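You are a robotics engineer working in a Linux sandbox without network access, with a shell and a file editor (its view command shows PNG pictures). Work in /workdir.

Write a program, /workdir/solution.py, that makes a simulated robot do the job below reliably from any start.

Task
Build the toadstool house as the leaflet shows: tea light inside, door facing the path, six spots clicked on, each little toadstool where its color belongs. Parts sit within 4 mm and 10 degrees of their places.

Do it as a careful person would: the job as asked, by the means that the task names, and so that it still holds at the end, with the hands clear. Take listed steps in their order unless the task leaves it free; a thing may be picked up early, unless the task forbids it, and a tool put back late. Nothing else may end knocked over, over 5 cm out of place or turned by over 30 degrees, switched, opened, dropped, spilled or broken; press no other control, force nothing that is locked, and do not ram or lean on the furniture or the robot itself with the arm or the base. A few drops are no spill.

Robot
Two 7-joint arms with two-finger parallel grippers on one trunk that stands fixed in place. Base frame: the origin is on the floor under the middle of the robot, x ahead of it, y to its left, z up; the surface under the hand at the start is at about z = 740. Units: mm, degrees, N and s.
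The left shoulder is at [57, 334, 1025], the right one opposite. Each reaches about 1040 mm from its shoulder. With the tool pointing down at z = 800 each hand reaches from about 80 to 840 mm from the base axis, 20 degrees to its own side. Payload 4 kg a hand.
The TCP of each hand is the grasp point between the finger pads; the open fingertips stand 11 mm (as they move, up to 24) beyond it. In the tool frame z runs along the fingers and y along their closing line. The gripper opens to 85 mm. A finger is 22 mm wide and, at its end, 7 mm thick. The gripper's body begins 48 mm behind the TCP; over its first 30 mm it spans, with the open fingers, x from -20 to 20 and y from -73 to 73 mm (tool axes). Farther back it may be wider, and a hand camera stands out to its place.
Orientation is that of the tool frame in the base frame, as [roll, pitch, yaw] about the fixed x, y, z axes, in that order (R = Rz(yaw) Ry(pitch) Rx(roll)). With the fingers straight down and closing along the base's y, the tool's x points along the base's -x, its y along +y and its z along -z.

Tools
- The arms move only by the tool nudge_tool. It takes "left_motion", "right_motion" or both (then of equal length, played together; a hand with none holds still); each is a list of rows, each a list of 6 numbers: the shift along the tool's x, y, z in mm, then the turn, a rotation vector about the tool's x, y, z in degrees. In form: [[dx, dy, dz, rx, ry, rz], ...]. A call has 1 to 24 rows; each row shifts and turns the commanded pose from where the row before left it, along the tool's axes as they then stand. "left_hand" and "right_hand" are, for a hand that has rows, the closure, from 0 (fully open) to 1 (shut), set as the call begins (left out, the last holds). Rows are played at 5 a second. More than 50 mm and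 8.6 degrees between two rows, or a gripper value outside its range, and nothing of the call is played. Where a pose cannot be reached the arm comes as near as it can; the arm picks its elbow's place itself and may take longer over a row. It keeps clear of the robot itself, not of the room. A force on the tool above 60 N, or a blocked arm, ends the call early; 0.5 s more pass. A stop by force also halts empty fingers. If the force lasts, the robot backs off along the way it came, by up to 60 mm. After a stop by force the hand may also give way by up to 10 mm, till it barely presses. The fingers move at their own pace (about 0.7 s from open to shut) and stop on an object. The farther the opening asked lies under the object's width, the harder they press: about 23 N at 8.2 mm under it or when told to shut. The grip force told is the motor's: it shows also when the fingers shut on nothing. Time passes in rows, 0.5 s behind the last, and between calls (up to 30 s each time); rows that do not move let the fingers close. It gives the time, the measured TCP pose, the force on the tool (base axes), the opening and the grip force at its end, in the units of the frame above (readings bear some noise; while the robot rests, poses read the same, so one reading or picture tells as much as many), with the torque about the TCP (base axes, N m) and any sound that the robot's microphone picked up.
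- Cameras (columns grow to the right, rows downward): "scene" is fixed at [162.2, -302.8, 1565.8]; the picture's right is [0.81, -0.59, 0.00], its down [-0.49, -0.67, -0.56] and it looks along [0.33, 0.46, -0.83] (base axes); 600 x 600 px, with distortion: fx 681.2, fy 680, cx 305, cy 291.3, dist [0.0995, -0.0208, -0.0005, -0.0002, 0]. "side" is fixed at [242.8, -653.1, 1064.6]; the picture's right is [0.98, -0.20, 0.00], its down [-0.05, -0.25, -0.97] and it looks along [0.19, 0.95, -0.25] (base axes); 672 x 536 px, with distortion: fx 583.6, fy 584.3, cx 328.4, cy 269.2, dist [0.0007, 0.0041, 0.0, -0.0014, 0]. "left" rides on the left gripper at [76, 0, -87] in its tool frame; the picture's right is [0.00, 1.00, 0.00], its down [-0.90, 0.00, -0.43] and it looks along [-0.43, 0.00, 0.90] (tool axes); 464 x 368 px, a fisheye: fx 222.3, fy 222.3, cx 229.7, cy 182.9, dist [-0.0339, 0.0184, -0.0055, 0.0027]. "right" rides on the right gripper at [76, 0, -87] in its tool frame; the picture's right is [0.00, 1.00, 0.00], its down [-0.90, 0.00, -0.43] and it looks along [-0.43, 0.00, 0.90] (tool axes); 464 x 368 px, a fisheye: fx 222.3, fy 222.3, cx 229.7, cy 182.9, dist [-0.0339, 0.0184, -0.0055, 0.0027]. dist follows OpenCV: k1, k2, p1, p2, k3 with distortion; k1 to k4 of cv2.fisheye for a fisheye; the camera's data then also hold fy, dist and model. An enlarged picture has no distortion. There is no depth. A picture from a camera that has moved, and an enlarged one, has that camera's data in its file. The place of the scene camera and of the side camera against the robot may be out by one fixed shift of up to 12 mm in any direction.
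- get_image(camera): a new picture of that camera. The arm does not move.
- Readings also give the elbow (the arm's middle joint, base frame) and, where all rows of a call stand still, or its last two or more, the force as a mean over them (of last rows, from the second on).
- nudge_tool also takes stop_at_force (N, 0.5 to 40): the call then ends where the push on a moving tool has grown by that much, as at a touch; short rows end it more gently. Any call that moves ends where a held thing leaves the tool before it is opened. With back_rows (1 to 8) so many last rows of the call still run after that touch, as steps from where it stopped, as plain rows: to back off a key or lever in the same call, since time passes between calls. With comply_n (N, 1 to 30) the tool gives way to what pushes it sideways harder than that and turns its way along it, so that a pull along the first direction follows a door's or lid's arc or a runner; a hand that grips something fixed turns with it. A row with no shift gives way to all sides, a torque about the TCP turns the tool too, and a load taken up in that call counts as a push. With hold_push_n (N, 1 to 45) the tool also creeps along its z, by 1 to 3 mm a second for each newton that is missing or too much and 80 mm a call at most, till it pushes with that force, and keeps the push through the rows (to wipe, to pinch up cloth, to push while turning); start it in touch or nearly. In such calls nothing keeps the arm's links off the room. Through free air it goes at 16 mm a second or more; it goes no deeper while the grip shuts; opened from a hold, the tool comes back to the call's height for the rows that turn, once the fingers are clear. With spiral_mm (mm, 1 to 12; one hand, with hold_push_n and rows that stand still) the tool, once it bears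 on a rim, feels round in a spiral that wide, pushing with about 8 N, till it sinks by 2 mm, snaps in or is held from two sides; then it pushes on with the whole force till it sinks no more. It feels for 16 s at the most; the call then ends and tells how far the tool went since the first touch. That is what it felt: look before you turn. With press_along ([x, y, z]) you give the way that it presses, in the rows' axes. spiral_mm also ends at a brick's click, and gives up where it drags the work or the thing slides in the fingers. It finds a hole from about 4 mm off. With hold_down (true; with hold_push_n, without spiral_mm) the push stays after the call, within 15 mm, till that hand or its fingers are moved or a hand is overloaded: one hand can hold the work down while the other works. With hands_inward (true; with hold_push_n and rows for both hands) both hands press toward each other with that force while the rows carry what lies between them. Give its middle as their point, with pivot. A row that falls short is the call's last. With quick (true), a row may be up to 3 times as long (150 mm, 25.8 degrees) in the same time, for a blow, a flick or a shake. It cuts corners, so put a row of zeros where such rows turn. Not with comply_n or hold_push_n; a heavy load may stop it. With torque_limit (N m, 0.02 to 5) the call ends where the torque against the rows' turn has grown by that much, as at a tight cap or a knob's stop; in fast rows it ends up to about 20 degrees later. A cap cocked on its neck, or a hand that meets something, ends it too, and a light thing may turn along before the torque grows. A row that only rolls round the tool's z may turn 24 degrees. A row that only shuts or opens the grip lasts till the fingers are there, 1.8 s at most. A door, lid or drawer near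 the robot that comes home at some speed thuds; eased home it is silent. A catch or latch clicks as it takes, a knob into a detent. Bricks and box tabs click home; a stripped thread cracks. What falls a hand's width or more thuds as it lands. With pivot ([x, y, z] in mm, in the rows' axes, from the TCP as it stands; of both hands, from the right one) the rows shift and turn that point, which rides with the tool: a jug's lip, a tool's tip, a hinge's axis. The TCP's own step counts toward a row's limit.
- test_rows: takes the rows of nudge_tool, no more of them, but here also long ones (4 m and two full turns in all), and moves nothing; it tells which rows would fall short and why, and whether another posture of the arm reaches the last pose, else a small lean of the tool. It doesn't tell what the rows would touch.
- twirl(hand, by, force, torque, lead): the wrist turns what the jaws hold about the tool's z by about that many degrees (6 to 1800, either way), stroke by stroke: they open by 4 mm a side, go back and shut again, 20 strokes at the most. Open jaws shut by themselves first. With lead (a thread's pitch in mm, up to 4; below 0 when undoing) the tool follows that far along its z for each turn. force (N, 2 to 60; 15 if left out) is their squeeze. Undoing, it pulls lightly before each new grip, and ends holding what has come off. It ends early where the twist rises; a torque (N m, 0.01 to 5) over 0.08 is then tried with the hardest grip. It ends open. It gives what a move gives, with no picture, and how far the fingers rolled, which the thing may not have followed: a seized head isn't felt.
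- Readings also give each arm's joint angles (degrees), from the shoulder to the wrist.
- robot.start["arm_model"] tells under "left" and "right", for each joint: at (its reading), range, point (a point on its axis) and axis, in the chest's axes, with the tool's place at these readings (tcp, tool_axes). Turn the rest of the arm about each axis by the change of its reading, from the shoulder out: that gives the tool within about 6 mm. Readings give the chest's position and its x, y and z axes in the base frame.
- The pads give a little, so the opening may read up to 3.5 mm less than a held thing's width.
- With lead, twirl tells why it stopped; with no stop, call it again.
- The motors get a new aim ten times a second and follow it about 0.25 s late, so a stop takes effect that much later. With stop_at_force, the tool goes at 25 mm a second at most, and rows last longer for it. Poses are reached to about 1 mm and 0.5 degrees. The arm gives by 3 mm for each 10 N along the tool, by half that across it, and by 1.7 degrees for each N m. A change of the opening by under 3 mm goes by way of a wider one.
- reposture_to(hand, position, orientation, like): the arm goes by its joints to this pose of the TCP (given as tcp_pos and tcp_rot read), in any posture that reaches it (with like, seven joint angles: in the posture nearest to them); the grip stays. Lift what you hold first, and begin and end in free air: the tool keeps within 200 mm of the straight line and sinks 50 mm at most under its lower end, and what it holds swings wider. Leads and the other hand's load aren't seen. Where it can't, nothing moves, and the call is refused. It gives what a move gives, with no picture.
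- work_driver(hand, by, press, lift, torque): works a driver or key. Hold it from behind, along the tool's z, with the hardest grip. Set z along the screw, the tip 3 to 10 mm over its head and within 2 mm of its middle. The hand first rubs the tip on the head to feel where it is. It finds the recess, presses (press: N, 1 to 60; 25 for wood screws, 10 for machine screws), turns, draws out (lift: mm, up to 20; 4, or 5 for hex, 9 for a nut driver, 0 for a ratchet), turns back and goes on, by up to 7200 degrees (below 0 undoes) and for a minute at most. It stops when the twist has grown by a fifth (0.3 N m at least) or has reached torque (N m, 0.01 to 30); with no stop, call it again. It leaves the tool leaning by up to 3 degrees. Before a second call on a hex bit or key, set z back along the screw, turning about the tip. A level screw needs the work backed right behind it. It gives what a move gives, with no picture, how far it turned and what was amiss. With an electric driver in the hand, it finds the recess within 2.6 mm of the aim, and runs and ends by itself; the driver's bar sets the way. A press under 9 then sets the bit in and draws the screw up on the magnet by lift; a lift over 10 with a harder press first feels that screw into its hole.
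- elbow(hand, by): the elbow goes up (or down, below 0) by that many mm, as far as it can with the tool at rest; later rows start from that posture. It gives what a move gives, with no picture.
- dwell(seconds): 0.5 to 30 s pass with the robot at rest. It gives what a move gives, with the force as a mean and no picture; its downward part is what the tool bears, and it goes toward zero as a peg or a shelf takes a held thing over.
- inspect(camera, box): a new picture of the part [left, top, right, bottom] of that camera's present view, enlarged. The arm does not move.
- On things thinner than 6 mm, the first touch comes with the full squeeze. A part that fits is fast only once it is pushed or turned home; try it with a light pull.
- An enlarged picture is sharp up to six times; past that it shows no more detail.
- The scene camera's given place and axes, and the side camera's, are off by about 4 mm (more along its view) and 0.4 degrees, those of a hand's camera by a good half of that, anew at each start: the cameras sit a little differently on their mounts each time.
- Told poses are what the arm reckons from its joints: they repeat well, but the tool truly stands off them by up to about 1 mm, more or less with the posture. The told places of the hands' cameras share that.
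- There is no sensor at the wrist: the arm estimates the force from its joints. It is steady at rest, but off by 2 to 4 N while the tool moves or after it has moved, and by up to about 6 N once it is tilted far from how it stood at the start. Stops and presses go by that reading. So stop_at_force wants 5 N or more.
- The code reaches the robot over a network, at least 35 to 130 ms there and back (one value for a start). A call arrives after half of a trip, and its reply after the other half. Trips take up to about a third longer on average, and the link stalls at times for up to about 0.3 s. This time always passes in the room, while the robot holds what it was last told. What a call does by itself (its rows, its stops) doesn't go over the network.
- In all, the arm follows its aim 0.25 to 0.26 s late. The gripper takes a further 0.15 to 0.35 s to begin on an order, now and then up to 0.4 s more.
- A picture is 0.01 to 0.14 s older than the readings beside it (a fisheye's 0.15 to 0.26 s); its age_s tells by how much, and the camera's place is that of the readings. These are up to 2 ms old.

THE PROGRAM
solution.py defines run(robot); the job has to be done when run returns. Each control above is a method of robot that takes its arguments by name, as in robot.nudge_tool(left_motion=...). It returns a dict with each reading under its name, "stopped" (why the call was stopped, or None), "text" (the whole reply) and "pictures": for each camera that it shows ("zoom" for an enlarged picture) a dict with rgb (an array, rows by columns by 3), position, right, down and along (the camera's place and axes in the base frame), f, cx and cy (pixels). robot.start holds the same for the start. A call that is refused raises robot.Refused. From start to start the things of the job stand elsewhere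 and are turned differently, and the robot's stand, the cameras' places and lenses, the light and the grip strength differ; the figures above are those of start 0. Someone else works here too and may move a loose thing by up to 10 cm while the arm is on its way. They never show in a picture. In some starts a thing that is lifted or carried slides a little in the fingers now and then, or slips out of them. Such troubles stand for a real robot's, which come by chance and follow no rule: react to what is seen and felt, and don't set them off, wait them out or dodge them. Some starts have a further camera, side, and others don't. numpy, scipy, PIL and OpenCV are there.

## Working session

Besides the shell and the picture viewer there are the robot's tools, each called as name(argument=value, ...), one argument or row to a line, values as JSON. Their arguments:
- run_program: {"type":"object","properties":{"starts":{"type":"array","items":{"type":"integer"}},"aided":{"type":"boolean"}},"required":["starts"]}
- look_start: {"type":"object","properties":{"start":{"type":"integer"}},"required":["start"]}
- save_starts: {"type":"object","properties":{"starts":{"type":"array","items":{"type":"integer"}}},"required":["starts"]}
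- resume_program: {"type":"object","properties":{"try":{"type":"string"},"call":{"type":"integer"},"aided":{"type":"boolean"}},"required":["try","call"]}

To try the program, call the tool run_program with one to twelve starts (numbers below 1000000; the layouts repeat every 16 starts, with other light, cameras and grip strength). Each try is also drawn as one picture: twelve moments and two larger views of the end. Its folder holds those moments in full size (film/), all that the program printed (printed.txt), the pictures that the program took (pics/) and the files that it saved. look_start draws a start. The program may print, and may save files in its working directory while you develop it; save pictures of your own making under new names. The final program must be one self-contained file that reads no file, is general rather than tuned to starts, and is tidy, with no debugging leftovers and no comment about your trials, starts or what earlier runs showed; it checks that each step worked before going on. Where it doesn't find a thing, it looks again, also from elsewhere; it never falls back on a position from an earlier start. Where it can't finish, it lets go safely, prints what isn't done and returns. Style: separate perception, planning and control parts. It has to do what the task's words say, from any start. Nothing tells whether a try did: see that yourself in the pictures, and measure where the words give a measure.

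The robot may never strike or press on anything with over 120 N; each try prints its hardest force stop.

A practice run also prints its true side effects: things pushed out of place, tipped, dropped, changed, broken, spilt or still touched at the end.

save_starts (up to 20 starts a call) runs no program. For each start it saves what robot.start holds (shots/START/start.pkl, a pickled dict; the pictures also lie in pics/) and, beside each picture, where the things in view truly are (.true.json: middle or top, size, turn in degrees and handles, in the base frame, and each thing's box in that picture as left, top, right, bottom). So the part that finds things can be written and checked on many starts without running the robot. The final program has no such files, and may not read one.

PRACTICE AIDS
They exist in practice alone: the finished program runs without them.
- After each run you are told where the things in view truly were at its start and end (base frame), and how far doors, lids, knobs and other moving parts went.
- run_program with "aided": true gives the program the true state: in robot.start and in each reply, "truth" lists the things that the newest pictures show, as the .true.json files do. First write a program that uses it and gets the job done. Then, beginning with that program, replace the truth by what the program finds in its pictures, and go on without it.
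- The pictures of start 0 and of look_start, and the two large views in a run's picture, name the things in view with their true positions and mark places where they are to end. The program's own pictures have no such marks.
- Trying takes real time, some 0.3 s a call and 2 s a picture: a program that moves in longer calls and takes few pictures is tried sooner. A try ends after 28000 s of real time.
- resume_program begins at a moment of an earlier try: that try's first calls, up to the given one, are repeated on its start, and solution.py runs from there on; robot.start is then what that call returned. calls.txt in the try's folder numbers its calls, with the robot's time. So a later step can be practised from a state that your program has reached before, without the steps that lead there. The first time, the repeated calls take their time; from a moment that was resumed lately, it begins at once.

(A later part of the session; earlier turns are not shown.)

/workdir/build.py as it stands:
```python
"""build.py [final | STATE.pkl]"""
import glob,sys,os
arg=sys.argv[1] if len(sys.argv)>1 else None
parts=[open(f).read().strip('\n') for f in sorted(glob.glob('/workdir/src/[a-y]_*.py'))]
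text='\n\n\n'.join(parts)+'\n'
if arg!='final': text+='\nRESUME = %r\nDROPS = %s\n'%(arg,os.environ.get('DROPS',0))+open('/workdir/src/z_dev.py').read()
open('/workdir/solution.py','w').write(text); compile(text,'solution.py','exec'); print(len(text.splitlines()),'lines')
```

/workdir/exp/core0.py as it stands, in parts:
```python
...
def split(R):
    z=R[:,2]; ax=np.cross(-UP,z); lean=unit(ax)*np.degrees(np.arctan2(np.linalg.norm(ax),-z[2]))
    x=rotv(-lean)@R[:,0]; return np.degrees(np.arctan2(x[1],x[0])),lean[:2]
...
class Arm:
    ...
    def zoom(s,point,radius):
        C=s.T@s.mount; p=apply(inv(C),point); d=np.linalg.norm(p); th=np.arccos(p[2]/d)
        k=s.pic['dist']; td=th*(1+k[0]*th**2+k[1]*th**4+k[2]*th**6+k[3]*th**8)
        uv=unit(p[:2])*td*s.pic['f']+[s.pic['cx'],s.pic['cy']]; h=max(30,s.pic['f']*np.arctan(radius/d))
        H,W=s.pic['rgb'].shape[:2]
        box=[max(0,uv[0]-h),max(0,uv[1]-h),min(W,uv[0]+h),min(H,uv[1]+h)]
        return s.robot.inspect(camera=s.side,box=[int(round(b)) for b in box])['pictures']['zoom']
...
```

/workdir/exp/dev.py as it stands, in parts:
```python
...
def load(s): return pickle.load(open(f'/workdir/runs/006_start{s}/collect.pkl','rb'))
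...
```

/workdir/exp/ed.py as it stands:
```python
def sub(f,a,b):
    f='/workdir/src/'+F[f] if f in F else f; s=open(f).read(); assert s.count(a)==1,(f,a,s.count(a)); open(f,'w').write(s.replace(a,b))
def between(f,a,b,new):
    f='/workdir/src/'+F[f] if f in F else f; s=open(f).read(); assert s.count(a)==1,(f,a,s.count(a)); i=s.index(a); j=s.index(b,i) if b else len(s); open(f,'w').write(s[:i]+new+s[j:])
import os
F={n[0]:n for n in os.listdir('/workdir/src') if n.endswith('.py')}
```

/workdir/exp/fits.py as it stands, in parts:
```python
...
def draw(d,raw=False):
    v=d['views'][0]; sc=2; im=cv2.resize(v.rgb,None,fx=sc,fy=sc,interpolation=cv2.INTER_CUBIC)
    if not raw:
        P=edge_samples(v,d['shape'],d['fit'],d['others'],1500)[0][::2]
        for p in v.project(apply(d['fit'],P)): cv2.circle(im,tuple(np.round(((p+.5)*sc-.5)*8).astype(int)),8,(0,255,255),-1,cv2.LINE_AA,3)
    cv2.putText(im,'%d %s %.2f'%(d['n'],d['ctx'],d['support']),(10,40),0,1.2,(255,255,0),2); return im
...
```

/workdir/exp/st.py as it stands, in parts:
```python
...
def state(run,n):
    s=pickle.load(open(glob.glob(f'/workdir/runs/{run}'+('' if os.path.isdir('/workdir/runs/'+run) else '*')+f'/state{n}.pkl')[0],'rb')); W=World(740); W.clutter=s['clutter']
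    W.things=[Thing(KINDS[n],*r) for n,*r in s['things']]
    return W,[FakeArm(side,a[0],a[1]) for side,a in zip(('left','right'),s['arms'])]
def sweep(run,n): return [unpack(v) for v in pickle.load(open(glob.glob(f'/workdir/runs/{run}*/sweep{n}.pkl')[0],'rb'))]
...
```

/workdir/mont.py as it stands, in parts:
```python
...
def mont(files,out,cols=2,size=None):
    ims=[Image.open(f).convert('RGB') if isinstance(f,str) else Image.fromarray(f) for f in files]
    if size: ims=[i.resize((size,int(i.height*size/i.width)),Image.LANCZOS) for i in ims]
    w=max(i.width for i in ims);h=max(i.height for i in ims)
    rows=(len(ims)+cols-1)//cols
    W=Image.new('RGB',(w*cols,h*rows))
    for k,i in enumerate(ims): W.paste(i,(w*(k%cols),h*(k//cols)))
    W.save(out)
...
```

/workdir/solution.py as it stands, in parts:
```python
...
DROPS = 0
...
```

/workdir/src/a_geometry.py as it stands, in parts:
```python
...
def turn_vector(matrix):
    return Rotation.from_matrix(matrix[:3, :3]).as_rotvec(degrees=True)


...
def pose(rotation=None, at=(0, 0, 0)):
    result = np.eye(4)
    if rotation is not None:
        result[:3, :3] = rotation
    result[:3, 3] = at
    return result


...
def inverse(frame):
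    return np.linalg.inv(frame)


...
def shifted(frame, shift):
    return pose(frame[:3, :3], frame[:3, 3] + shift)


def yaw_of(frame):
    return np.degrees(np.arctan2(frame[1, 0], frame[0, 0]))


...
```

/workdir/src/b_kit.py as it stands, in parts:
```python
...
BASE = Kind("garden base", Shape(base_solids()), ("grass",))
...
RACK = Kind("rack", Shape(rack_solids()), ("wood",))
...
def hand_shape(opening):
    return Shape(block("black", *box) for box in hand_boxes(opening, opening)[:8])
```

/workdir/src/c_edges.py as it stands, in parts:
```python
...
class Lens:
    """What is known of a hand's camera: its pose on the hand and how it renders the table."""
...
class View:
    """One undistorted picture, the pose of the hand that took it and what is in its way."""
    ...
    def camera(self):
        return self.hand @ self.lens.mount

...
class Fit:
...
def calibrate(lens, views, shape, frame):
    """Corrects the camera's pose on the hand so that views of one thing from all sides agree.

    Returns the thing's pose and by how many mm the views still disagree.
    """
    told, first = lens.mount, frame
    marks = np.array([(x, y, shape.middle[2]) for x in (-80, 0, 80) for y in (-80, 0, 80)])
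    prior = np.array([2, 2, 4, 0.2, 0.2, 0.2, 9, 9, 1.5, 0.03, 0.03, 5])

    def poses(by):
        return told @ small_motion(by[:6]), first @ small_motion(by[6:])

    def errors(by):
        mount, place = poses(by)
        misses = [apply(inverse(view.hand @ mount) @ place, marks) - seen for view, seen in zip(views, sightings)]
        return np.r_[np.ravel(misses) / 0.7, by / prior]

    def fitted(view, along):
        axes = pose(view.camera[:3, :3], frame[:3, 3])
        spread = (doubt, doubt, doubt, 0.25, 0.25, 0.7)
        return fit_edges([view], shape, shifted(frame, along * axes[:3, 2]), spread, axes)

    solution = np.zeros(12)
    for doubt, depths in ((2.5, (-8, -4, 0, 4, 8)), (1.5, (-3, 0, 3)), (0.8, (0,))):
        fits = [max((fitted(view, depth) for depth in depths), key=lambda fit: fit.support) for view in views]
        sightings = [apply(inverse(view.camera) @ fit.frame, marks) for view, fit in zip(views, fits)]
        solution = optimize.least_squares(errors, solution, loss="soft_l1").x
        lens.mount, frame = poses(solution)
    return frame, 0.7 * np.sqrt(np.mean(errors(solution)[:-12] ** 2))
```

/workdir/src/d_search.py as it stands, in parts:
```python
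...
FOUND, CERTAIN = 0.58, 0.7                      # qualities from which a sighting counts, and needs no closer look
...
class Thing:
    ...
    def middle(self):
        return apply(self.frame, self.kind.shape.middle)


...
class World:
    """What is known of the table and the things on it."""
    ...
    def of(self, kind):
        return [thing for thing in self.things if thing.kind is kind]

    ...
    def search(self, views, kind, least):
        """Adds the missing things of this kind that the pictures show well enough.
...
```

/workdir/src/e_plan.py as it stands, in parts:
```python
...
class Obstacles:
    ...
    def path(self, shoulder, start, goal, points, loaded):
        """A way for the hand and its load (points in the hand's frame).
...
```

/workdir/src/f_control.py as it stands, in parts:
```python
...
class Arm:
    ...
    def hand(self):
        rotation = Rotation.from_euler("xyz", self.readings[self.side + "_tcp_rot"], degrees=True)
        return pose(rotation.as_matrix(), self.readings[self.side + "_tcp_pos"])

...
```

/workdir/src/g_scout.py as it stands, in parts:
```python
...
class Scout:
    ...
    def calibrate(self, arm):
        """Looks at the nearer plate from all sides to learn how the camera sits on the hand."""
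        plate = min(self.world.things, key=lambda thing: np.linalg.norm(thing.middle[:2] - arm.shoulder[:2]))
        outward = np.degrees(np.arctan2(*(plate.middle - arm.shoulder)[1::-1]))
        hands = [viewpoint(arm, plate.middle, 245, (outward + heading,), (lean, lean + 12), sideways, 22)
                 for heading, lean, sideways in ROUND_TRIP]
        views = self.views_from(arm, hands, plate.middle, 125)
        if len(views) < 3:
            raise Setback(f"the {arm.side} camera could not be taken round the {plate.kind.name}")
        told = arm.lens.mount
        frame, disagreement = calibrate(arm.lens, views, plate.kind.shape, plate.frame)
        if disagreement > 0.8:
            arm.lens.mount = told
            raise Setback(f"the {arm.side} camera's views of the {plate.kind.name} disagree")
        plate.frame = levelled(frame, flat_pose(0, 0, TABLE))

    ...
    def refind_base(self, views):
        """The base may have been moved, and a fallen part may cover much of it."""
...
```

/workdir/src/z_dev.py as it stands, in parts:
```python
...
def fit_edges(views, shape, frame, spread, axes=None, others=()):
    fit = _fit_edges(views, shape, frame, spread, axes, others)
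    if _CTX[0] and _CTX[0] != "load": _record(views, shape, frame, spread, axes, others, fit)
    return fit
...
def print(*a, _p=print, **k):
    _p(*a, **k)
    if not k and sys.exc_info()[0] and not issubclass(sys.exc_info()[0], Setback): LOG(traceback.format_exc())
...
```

```bash
cd /workdir; cat > exp/recal.py <<'E'
"""recal.py RUN.. : repeats the hand-eye calibration from a run's saved pictures"""
exec(open('/workdir/exp/st.py').read())
import json,re
def cal_views(run,side):
    d=glob.glob(f'/workdir/runs/{run}*')[0]; S=[v for v in sweep(run,int(sorted(re.findall(r'sweep(\d+)',' '.join(os.listdir(d))),key=int)[0]))]
    first=S[-1 if side=='left' else 0]; lens=Lens(first.lens.mount.copy()); W,A=state(run,min(int(f.split('state')[-1][:-4]) for f in glob.glob(d+'/state*.pkl')))
    lens.table=A[side!='left'].lens.table
    marks=[int(l.split()[1][1:]) for l in open(d+'/log.txt') if 'calibrated' in l]; lo=min(int(x) for x in re.findall(r'sweep(\d+)',' '.join(os.listdir(d))))
    lo,hi=(lo,marks[0]) if side=='left' else marks[:2]; V=[]
    for n in range(lo+1,hi+1):
        f=f'{d}/pics/{n:03d}_zoom'
        if os.path.exists(f+'.png'):
            j=json.load(open(f+'.json')); cam=pose(Rotation.from_matrix(np.transpose([j[a] for a in('right','down','along')])).as_matrix(),j['position']); hand=cam@inverse(lens.mount)
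            V.append(View(dict(j,rgb=cv2.imread(f+'.png')[...,::-1].copy()),lens,hand,[(hand_shape(83),hand)]))
    for v in S:
        if np.allclose(v.lens.mount,first.lens.mount): v.lens=lens
        else: v.lens=Lens(v.lens.mount,A[side=='left'].lens.table)
    return lens,V,S,W,A
if __name__=='__main__' and sys.argv[0].endswith('recal.py'):
    run=sys.argv[1]; side=sys.argv[2]; lens,V,S,W,A=cal_views(run,side); told=lens.mount.copy()
    B=World(740); kind=BASE if side=='left' else RACK; B.search(S,kind,FOUND); p=B.things[0]; print('start',p.frame[:3,3],yaw_of(p.frame),p.quality)
    fr=p.frame
    for rep in range(2):
        fr,dis=calibrate(lens,V,kind.shape,fr); d=inverse(told)@lens.mount; print('dis %.2f'%dis,d[:3,3],turn_vector(d),fr[:3,3],yaw_of(fr))
        ims=[]
        for v in V:
            ax=pose(v.camera[:3,:3],fr[:3,3]); f=fit_edges([v],kind.shape,fr,(.8,.8,.8,.25,.25,.7),ax); e=inverse(ax)@f.frame@inverse(fr)@ax; print('   sup %.2f'%f.support,e[:3,3],turn_vector(e))
            ims.append(draw(dict(views=[v],shape=kind.shape,fit=fr,others=[],n=0,ctx='',support=f.support)))
        if rep==0: mont(ims,'/tmp/o.png',4,464)
E
OMP_NUM_THREADS=1 python3 exp/recal.py 020_start235 left
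```

```text
start [595.84 181.73 739.59] -88.80115203548215 0.7458488733749805
dis 0.31 [ 0.52  0.66 -1.66] [-0.11 -0.23 -0.39] [597.06 181.81 739.06] -88.92862267512753
   sup 0.85 [0.19 0.71 0.49] [ 0.06  0.02 -0.2 ]
   sup 0.91 [-0.37 -0.33  0.17] [ 0.07 -0.01  0.16]
   sup 0.83 [-0.1  -0.04  0.05] [-0.08 -0.06  0.  ]
   sup 0.82 [ 0.21 -0.29 -0.14] [-0.03 -0.   -0.11]
   sup 0.81 [0.03 0.18 0.03] [-0.05 -0.02 -0.02]
   sup 0.82 [ 0.1  -0.3   0.07] [ 0.   -0.15  0.02]
dis 0.36 [ 1.32  0.01 -1.48] [-0.23 -0.37 -0.45] [596.94 181.87 738.9 ] -88.9286467994649
   sup 0.86 [0.11 0.79 0.56] [ 0.07  0.03 -0.21]
   sup 0.92 [-0.33 -0.33  0.28] [ 0.08 -0.01  0.19]
   sup 0.83 [-0.13 -0.08  0.22] [-0.11 -0.11 -0.02]
   sup 0.81 [ 0.23 -0.34 -0.17] [-0.03 -0.01 -0.17]
   sup 0.81 [0.02 0.21 0.09] [-0.09 -0.05 -0.05]
   sup 0.83 [ 0.06 -0.38  0.1 ] [-0.06 -0.18  0.02]
```

```bash
cd /workdir; sed -n 41,60p runs/020_start235/calls.txt | cut -c1-100; python3 - <<'E'
exec(open('/workdir/exp/ed.py').read())
between('/workdir/exp/recal.py','    marks=[int','''            j=json''','''    Z_=sorted(glob.glob(d+'/pics/*_zoom.png'),key=lambda f:int(f.split('/')[-1].split('_')[0])); V=[]; n0=len(S)+(7 if side=='right' else 0)
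    for f in Z_[n0:n0+7]:
        f=f[:-4]
        if 1:
''')
E
OMP_NUM_THREADS=1 python3 exp/recal.py 020_start235 left
```

```text
41 58.9 s nudge_tool
42 58.9 s inspect
43 94.4 s nudge_tool
44 94.5 s inspect
45 97.9 s nudge_tool
46 97.9 s inspect
47 101.4 s nudge_tool
48 101.4 s inspect
49 103.9 s nudge_tool
50 104.0 s inspect
51 107.7 s nudge_tool
52 107.7 s inspect
53 111.2 s nudge_tool
54 111.2 s inspect
55 114.2 s nudge_tool
56 114.2 s inspect
57 124.0 s nudge_tool
58 128.6 s nudge_tool
59 128.6 s inspect
60 132.1 s nudge_tool
start [595.84 181.73 739.59] -88.80115203548215 0.7458488733749805
dis 0.67 [-0.16  0.71 -1.47] [-0.03 -0.18 -0.03] [597.04 181.3  738.68] -89.32308414990123
   sup 0.81 [ 0.12  0.28 -0.01] [-0.04  0.07 -0.05]
   sup 0.82 [-0.34  0.05  0.31] [ 0.02 -0.02  0.  ]
   sup 0.80 [ 0.11 -0.01 -0.13] [-0.05 -0.01  0.02]
   sup 0.84 [ 1.55  0.1  -0.25] [0.03 0.03 0.15]
   sup 0.80 [-0.39 -0.41 -0.05] [-0.03  0.01 -0.1 ]
   sup 0.80 [ 0.55 -1.32 -0.17] [0.06 0.06 0.08]
   sup 0.73 [-1.76  0.94  0.4 ] [ 0.05 -0.09  0.11]
dis 0.67 [ 0.04  0.74 -1.47] [-0.02 -0.23 -0.01] [597.05 181.29 738.67] -89.36584044433188
   sup 0.81 [ 0.12  0.28 -0.01] [-0.04  0.07 -0.06]
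   sup 0.82 [-0.34  0.05  0.32] [ 0.01 -0.03 -0.  ]
   sup 0.80 [ 0.09 -0.01 -0.13] [-0.05 -0.02  0.01]
   sup 0.83 [ 1.52  0.11 -0.25] [0.03 0.01 0.13]
   sup 0.80 [-0.4  -0.41 -0.05] [-0.02  0.   -0.1 ]
   sup 0.80 [ 0.56 -1.34 -0.16] [0.06 0.05 0.07]
   sup 0.74 [-1.75  0.96  0.39] [ 0.07 -0.09  0.1 ]
```

View /tmp/o.png

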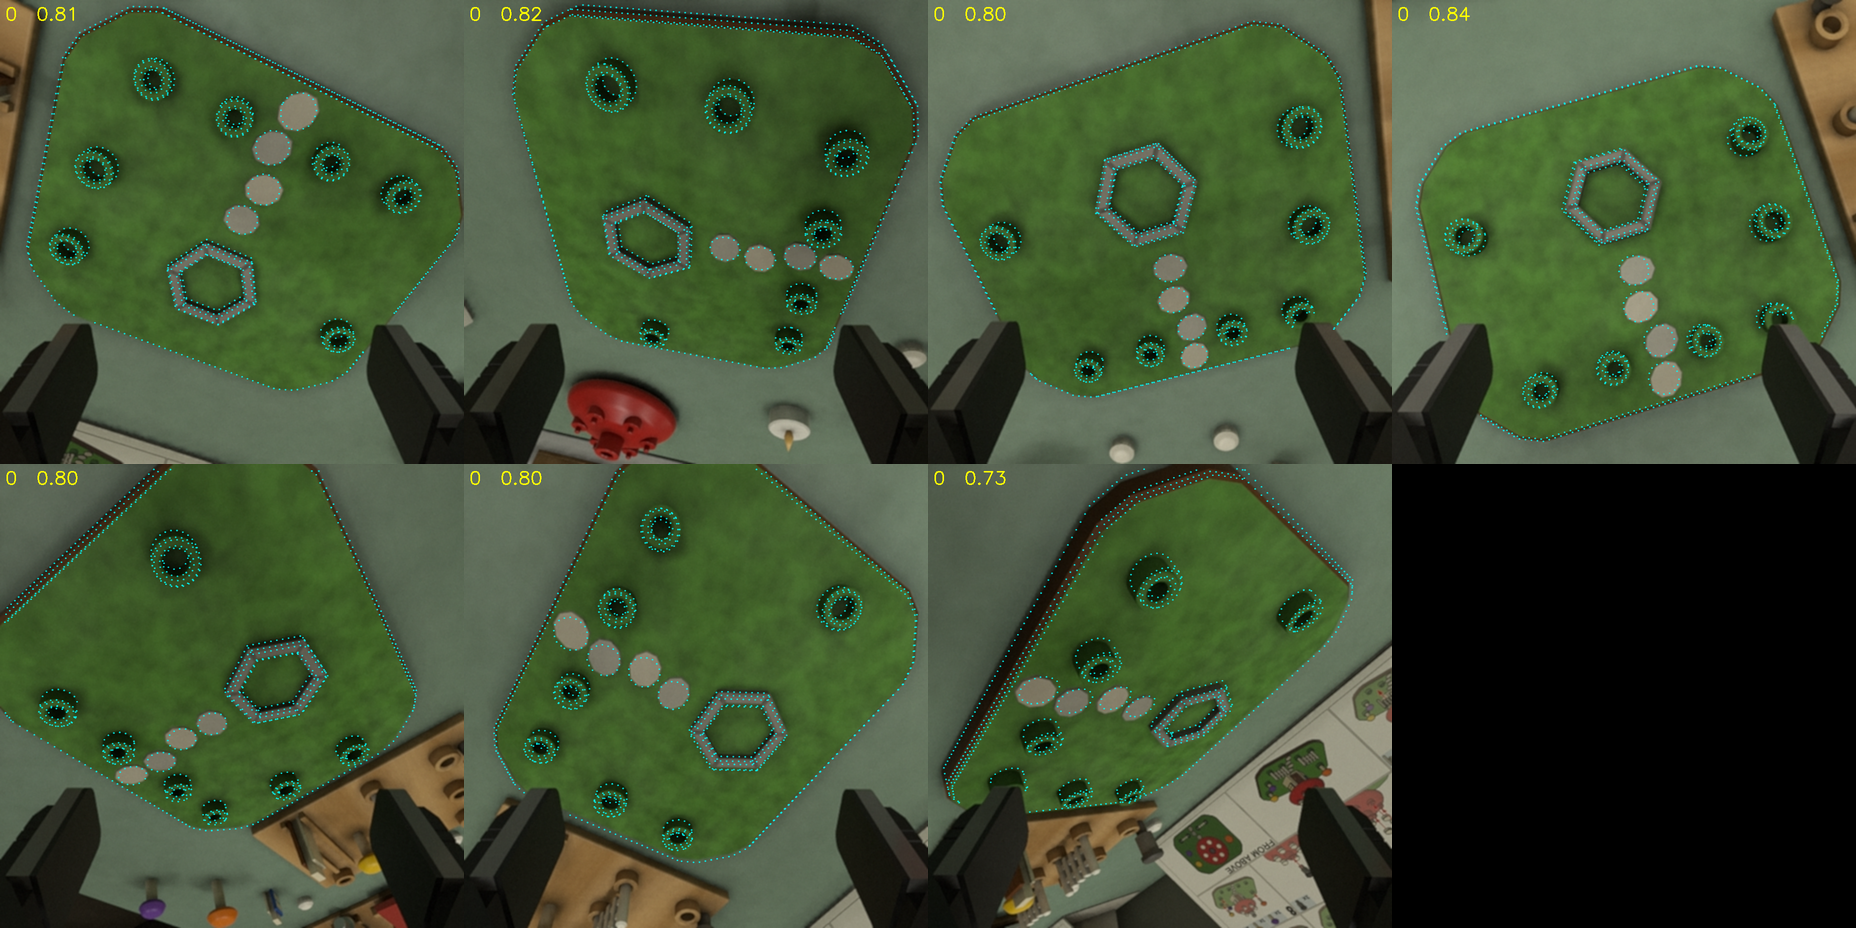

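```bash
cd /workdir; cat > /tmp/e.py <<'E'
exec(open('/workdir/exp/ed.py').read())
sub('c','''    Returns the thing's pose and by how many mm the views still disagree.
''','''    Returns the thing's pose and how well the views bear it out.
''')
sub('c','''    return frame, 0.7 * np.sqrt(np.mean(errors(solution)[:-12] ** 2))''','''    return frame, np.mean([fit.support for fit in fits])''')
sub('g','''        frame, disagreement = calibrate(arm.lens, views, plate.kind.shape, plate.frame)
        if disagreement > 0.8:
''','''        frame, support = calibrate(arm.lens, views, plate.kind.shape, plate.frame)
        if support < 0.42:
''')
E
python3 /tmp/e.py; python3 build.py; cat > /tmp/t.py <<'E'
exec(open('/workdir/exp/recal.py').read().split("if __name__")[0])
for run in sys.argv[1:]:
    run=run.split('/')[-1]; out=[]
    for side in ('left','right'):
        lens,V,S,W,A=cal_views(run,side); kind=BASE if side=='left' else RACK; p=W.of(kind)[0]; told=lens.mount
        out.append('%.2f'%calibrate(lens,V,kind.shape,p.frame)[1])
        if run.endswith(('5','2')): lens.mount=told; out.append('(moved %.2f)'%calibrate(lens,V,kind.shape,shifted(p.frame,(18,12,0)))[1])
    print(run,*out,flush=True)
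E
export OMP_NUM_THREADS=1; (python3 /tmp/t.py runs/020_* runs/018_start22* > /tmp/a.txt 2>&1 &); timeout 570 python3 /tmp/t.py runs/018_start20* runs/018_start21* > /tmp/b.txt 2>&1; sleep 20; cat /tmp/a.txt /tmp/b.txt
```

```text
2531 lines
020_start226 0.80 0.83
020_start229 0.85 0.81
020_start230 0.87 0.81
020_start232 0.83 (moved 0.23) 0.82 (moved 0.25)
020_start233 0.84 0.82
020_start234 0.82 0.80
020_start235 0.80 (moved 0.20) 0.83 (moved 0.32)
020_start238 0.87 0.83
018_start220 0.86 0.84
018_start221 0.85 0.79
018_start223 0.81 0.79
018_start208 0.81 0.85
018_start209 0.85 0.79
018_start211 0.84 0.82
018_start212 0.85 (moved 0.38) 0.31 (moved 0.12)
018_start213 0.84 0.79
018_start214 0.85 0.82
018_start215 0.86 (moved 0.32) 0.55 (moved 0.22)
018_start217 0.82 0.85
018_start218 0.87 0.81
```

```bash
cd /workdir; for r in 018_start212 018_start215; do grep -n calibrated runs/$r/log.txt; ls runs/$r | grep sweep; sed -n 40,76p runs/$r/calls.txt | grep inspect | awk '{printf "%s ",$1}'; echo; done
```

```text
33: 352 c57 calibrated left 0.17701473564038103
42: 430 c72 calibrated right 0.22805206642174955
sweep316.pkl
sweep42.pkl
40 42 45 47 49 51 53 55 57 60 62 64 66 68 70 72 
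28: 270 c52 calibrated left 0.14374281604242325
37: 325 c67 calibrated right 0.19021259256640166
sweep42.pkl
40 42 44 46 48 50 52 55 57 59 61 63 65 67 72 
```

```bash
cd /workdir; cat > /tmp/t.py <<'E'
exec(open('/workdir/exp/recal.py').read().split("if __name__")[0])
lens,V,S,W,A=cal_views('018_start212','right'); print(len(S),[(t.kind.name,t.middle.round()) for t in W.things[:2]],[v.hand[:3,3].round() for v in V])
print(sorted(os.listdir('/workdir/runs/018_start212/pics'))[-6:], len(glob.glob('/workdir/runs/018_start212/pics/*zoom.png')))
E
OMP_NUM_THREADS=1 python3 /tmp/t.py; sed -n 34,42p runs/018_start212/log.txt | cut -c1-100
```

```text
18 [('garden base', array([504.,  67., 751.])), ('rack', array([ 664., -158.,  750.]))] [array([493.,  46., 890.]), array([540.,  19., 878.]), array([505.,  70., 892.]), array([458.,  27., 877.]), array([458., 108., 878.]), array([480.,  59., 890.]), array([438.,  21., 867.])]
['524_zoom.json', '524_zoom.png', '527_zoom.json', '527_zoom.png', '529_zoom.json', '529_zoom.png'] 163
 363 c58    l 19 {} [ 329.4  534.4 1049.8] J [-84  10 -54 100   8  75  28] w 85.3 F [ 0.2 -1.   1.2]
 368 c59    r 20 {'right_hand': 0.01} [493.6  44.3 889.8] J [  55   41   25   79  -20   59 -124] w 8
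 373 c61    r 14 {'right_hand': 0.01} [541.1  17.9 877.8] J [ 24  47  -3  70 -21  65 -44] w 85.3 F [
 378 c63    r 14 {'right_hand': 0.01} [506.3  70.2 892.3] J [37 44 -8 72  7 60 -5] w 85.3 F [ 0.7  0
 381 c65    r 8 {'right_hand': 0.01} [458.5  26.9 877.9] J [ 41  27  -1 118  12   3 -11] w 85.3 F [0
 385 c67    r 15 {'right_hand': 0.01} [458.6 108.8 877.7] J [ 53  48 -10  70  30  68  39] w 85.3 F [
 390 c69    r 14 {'right_hand': 0.01} [480.2  58.8 889.8] J [ 23  45 -37  78  30  61 118] w 85.3 F [
 394 c71    r 8 {'right_hand': 0.01} [437.7  20.6 867. ] J [ 36  28  -9 120  60   5  80] w 85.3 F [1
 430 c72 calibrated right 0.22805206642174955
```

```bash
cd /workdir; sed -i 's/if support < 0.42:/if support < 0.55:/' src/g_scout.py; python3 build.py /workdir/runs/020_start233/state259.pkl; grep -n -B3 -A3 DROP runs/020_start233/log.txt | tail -8 | cut -c1-140
```

```text
2531 lines
--
226-1398 c267    l 4 {'stop_at_force': 15} [632.5 445.4 818.1] J [-38  54 -46  85  45  50 -10] w 25.6 F [-0.8  0.4 -2.1] chain [-0.1 -0.1 -0
227-1403 c268    l 11 {} [642.6 310.7 876.5] J [-28  52 -54  81  43  59  -2] w 25.6 F [-1.1  0.4 -2.2] chain [-0.  -0.  -0.4] [-0.1 -0.2 -0.
228-1405 c269    l 4 {'left_hand': 0.41} [646.4 256.7 900.6] J [-23  51 -56  77  42  63   3] w 50.0 F [-1.3  1.4  0.1] chain [-0.2 -0.5 -0.4
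229:1405 c269 DROP roof [646.01 264.38 900.69]
230-1405 c269 SETBACK the roof was dropped on purpose
231-1409 c270    l 16 {} [ 329.2  534.7 1048.4] J [-96  16 -74 100  16  76  19] w 50.0 F [-0.9 -0.3  0.6] chain [-0.5  0.1 -1.3] [ 0.   0.1 
232-1409 c270       err [-0.8   0.32 -1.6 ] 0.00
```

resume_program(
  try="020_start233",
  call=269,
  aided=true,
)

```text
start 233: the program ran to its end; ended at 1217 s after 371 calls; force stops 0; side effects: none; picture: runs/021_start233/film.png
truly, at the start (base frame, mm): garden base middle [683.0, 213.0, 751.0], turned -97.0 degrees; battery tea light middle [430.0, 470.0, 758.0], turned -169.0 degrees; house wall middle [469.0, 363.0, 771.0], turned 173.0 degrees; door panel middle [565.0, 29.0, 776.0], turned -90.0 degrees; window panel middle [451.0, -143.0, 757.0], turned -44.0 degrees; window panel middle [622.0, 77.0, 746.0], turned 179.0 degrees; toadstool roof middle [635.0, 446.0, 768.0], turned 50.0 degrees; chimney middle [466.0, 56.0, 761.0], turned -155.0 degrees; little toadstool middle [818.0, -106.0, 763.0], turned -45.0 degrees; little toadstool middle [424.0, 186.0, 760.0], turned 122.0 degrees; little toadstool middle [758.0, -6.0, 758.0], turned 84.0 degrees; picket fence middle [635.0, 4.0, 772.0], turned -90.0 degrees; picket fence middle [635.0, -84.0, 772.0], turned -90.0 degrees; roof spot middle [479.0, -60.0, 746.0], turned 161.0 degrees; roof spot middle [595.0, -169.0, 746.0], turned 146.0 degrees; roof spot middle [411.0, 16.0, 746.0], turned 0.0 degrees
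truly, at the end (base frame, mm): garden base middle [683.0, 212.0, 751.0], turned -97.0 degrees; battery tea light middle [713.0, 208.0, 770.0], turned 111.0 degrees; house wall middle [714.0, 208.0, 783.0], turned -97.0 degrees; door panel middle [684.0, 212.0, 787.0], turned -97.0 degrees; window panel middle [695.0, 184.0, 797.0], turned -37.0 degrees; window panel middle [714.0, 224.0, 780.0], turned -107.0 degrees; toadstool roof middle [715.0, 208.0, 836.0], turned 23.0 degrees; chimney middle [715.0, 208.0, 870.0], turned -147.0 degrees; little toadstool middle [725.0, 299.0, 775.0], turned -112.0 degrees; little toadstool middle [714.0, 115.0, 772.0], turned 116.0 degrees; little toadstool middle [659.0, 127.0, 770.0], turned 166.0 degrees; picket fence middle [620.0, 270.0, 774.0], turned -97.0 degrees; picket fence middle [608.0, 172.0, 774.0], turned 83.0 degrees; roof spot middle [749.0, 223.0, 851.0], turned -130.0 degrees; roof spot middle [681.0, 194.0, 851.0], turned -146.0 degrees; roof spot middle [744.0, 186.0, 851.0], turned -7.0 degrees
Setback: the roof is not where it was.
Setback: the fingers did not get hold of the spot.
The house is built.
time 1944 calls 371
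```

```bash
cd /workdir; python3 exp/sum.py 021_ | cut -c1-260 | head -12; grep -n -A16 "take roof" runs/021_start233/log.txt | cut -c1-190
```

```text
== 021_start233

c2 5 roof: E#1:roof,.00,l0 q.85X#2 !c13 the roof is not where it was E#3:roof,.61,l13
c59 5 roof: q.61 L11 t6/10 [#5 anchor 0.66 d0.2,-1.1,-0.4 r-0,-0] [#6 load 0.91 d1.2,0.2,-0.6 r4,-1] P+-0.3
c80 6 spot: q.98 L15 t0/0 !c89 the fingers did not get hold of the spot
c127 6 spot: q.95 L16 t0/0 P+-0.4
c146 7 spot: q.99 L33 t10/10 P+-0.7
c166 8 spot: q.98 L36 t10/10 P+-0.5
c186 9 spot: q.97 L18 t0/0 P+-0.1
c205 10 spot: q.97 L16 t0/0 P+-0.6
c225 11 spot: q.98 L44 t10/10 P+-0.1
c245 12 chimn: q.97 L8 t10/10 P+-0.9
41:1012 c63 take roof left cost 11 (w26 g0 tilt 6/10 open 16/6) to [712.75 208.45 808.5 ]
42-1013 c64    l 3 {'left_hand': 0.51} [659.8 272.4 855.3] J [-11  59 -47  62  46  78 -33] w 42.1 F [-0.1 -0.4 -0.4] chain [-0.6  0.1  1.9] [-0.2 -0.2 -0.3]
43-1015 c65    l 9 {'stop_at_force': 8.0} [659.8 275.9 819.6] J [-11  61 -46  64  46  74 -34] w 42.1 F [-0.8 -0.3  1.1] chain [-0.4 -0.2  1.1] [-0.2 -0.2 -0.3]
44-1017 c66    l 4 {'left_hand': 1.0} [660.1 276.1 819.8] J [-11  61 -46  64  46  74 -34] w 25.6 F [-0.5 -0.3  0.7] chain [-0.1  0.   1.3] [-0.2 -0.2 -0.3]
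45-1019 c67    l 5 {'stop_at_force': 15} [659.4 274.7 834.9] J [-10  60 -46  63  46  76 -34] w 25.6 F [-3.   1.7 -2.7] chain [-0.9  0.3  1.5] [ 0.  -0.1 -0.3]
46-1025 c68    l 12 {} [647.5 258.1 900.2] J [-25  54 -62  77  48  66   0] w 25.6 F [-0.2 -0.5 -0.2] chain [-0.6  0.6  1.8] [-0.2 -0.1 -0.2]
47-1026 c69    fit5 anchor wall sup 0.66 n 347 [ 0.25 -1.13 -0.4 ] [-0.03 -0.01 -0.31]
48-1040 c70    fit6 load roof sup 0.91 n 273 [ 1.24  0.25 -0.6 ] [  4.34  -0.9  -26.58]
49-1067 c71    l 9 {} [709.5 208.4 881.2] J [ -9  57 -49  63  47  67 -33] w 25.6 F [-0.6  1.1  0.1] chain [-1.2  0.6  1.4] [-0.2  0.1 -0.4]
50-1068 c72    fit7 load roof sup 0.93 n 271 [-0.2   0.03 -0.12] [ 0.72  2.95 -0.9 ]
51-1072 c73    l 5 {} [710.9 207.7 881.6] J [ -8  59 -50  58  45  72 -29] w 25.6 F [-0.8 -0.6  1. ] chain [-0.8 -0.   1.7] [-0.2 -0.  -0.4]
52-1073 c74    fit8 load roof sup 0.90 n 273 [-0.19  0.03 -0.13] [ 0.7   3.06 -0.92]
53-1075 c75    fit9 anchor wall sup 0.00 n 0 [-0.  0.  0.] [ 0.  0. -0.]
54-1076 c76    l 1 {} [710.8 207.8 881.3] J [ -8  59 -50  58  45  72 -29] w 25.6 F [-0.6 -0.4  1.1] chain [-0.9  0.   1.3] [-0.3 -0.1 -0.4]
55-1080 c77    l 7 {'stop_at_force': 8.0} [711.3 208.2 870.5] J [ -8  60 -49  59  46  70 -29] w 25.6 F [-1.3  1.2  6.7] chain [-0.3  0.4  6.3] [-0.2 -0.3 -0.5]
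56-1080 c77    PRESS True [ 0.63  0.36 -0.33] 
57-1083 c78    l 4 {'left_hand': 0.63} [711.3 208.2 870.5] J [ -8  60 -49  59  46  70 -29] w 32.0 F [-0.7  0.7  1.6] chain [-0.3  0.4  6.3] [-0.2 -0.2 -0.5]
```

```bash
cd /workdir; OMP_NUM_THREADS=1 python3 exp/fits.py 021_start233 3 4r 5r 5 6r 10r
```

```text
(no output)
```

View /tmp/o.png

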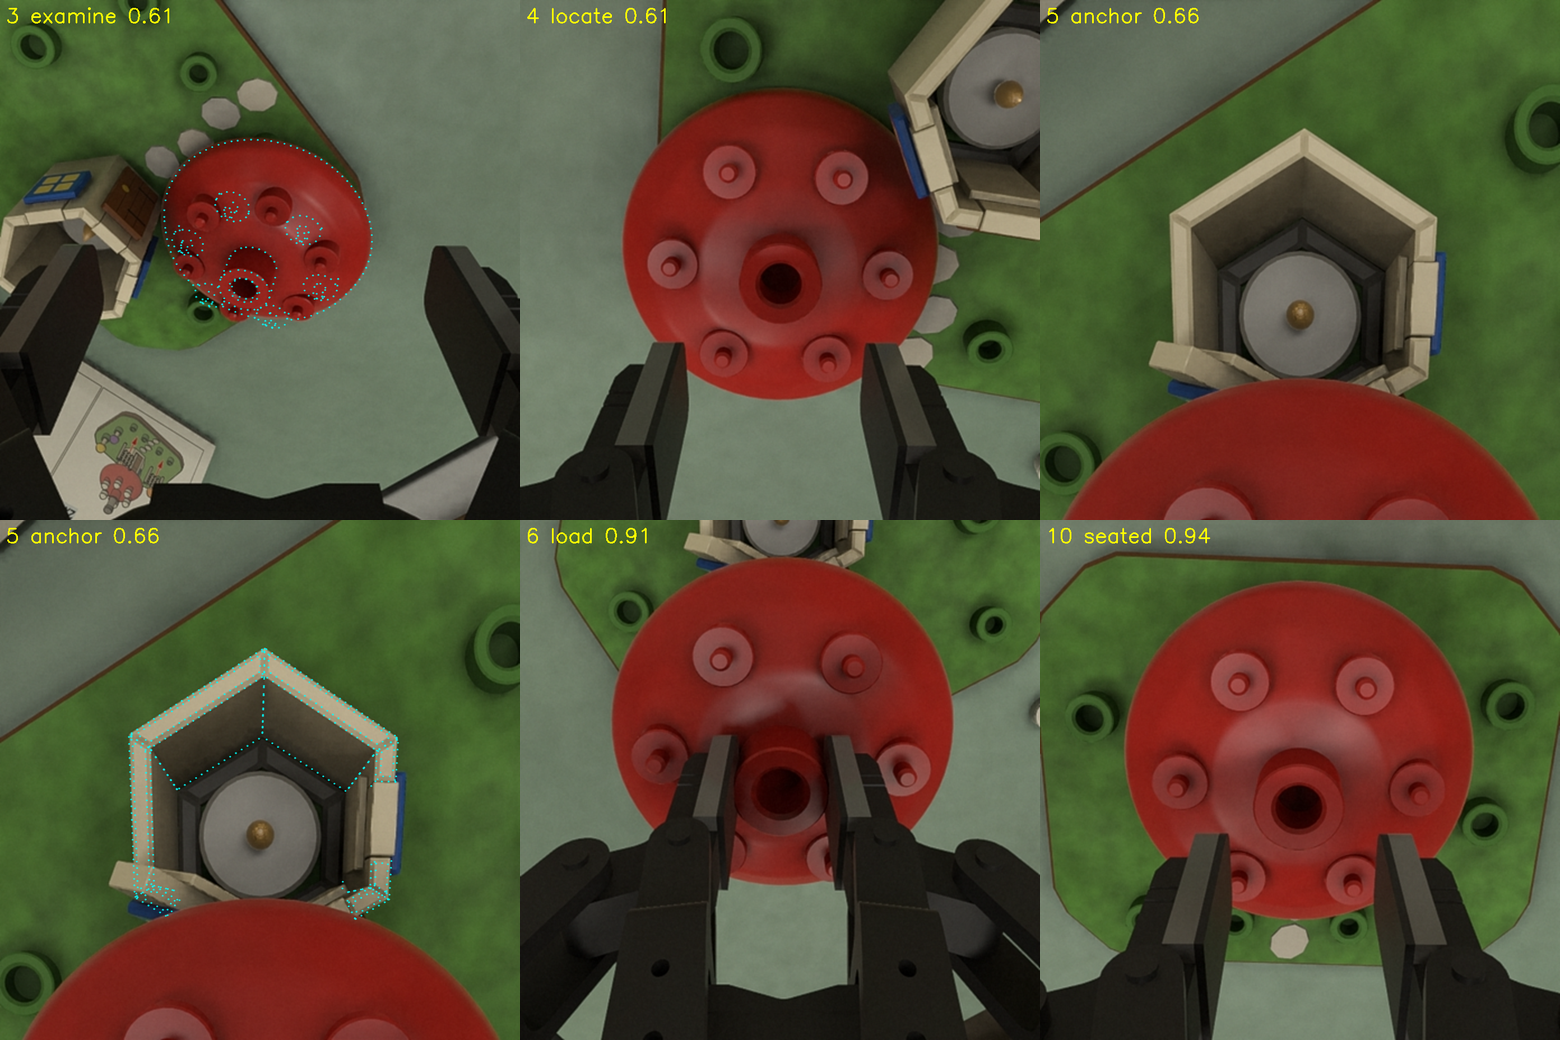

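```bash
cd /workdir; ls; wc -l src/*.py
```

```text
build.py
exp
mont.py
pics
runs
shots
solution.py
src
src_bak_013
src_bak_014
src_bak_017
src_bak_018
src_bak_1400
start0
   210 src/a_geometry.py
   236 src/b_kit.py
   260 src/c_edges.py
   455 src/d_search.py
   459 src/e_plan.py
   230 src/f_control.py
   224 src/g_scout.py
   304 src/h_job.py
   144 src/z_dev.py
  2522 total
```

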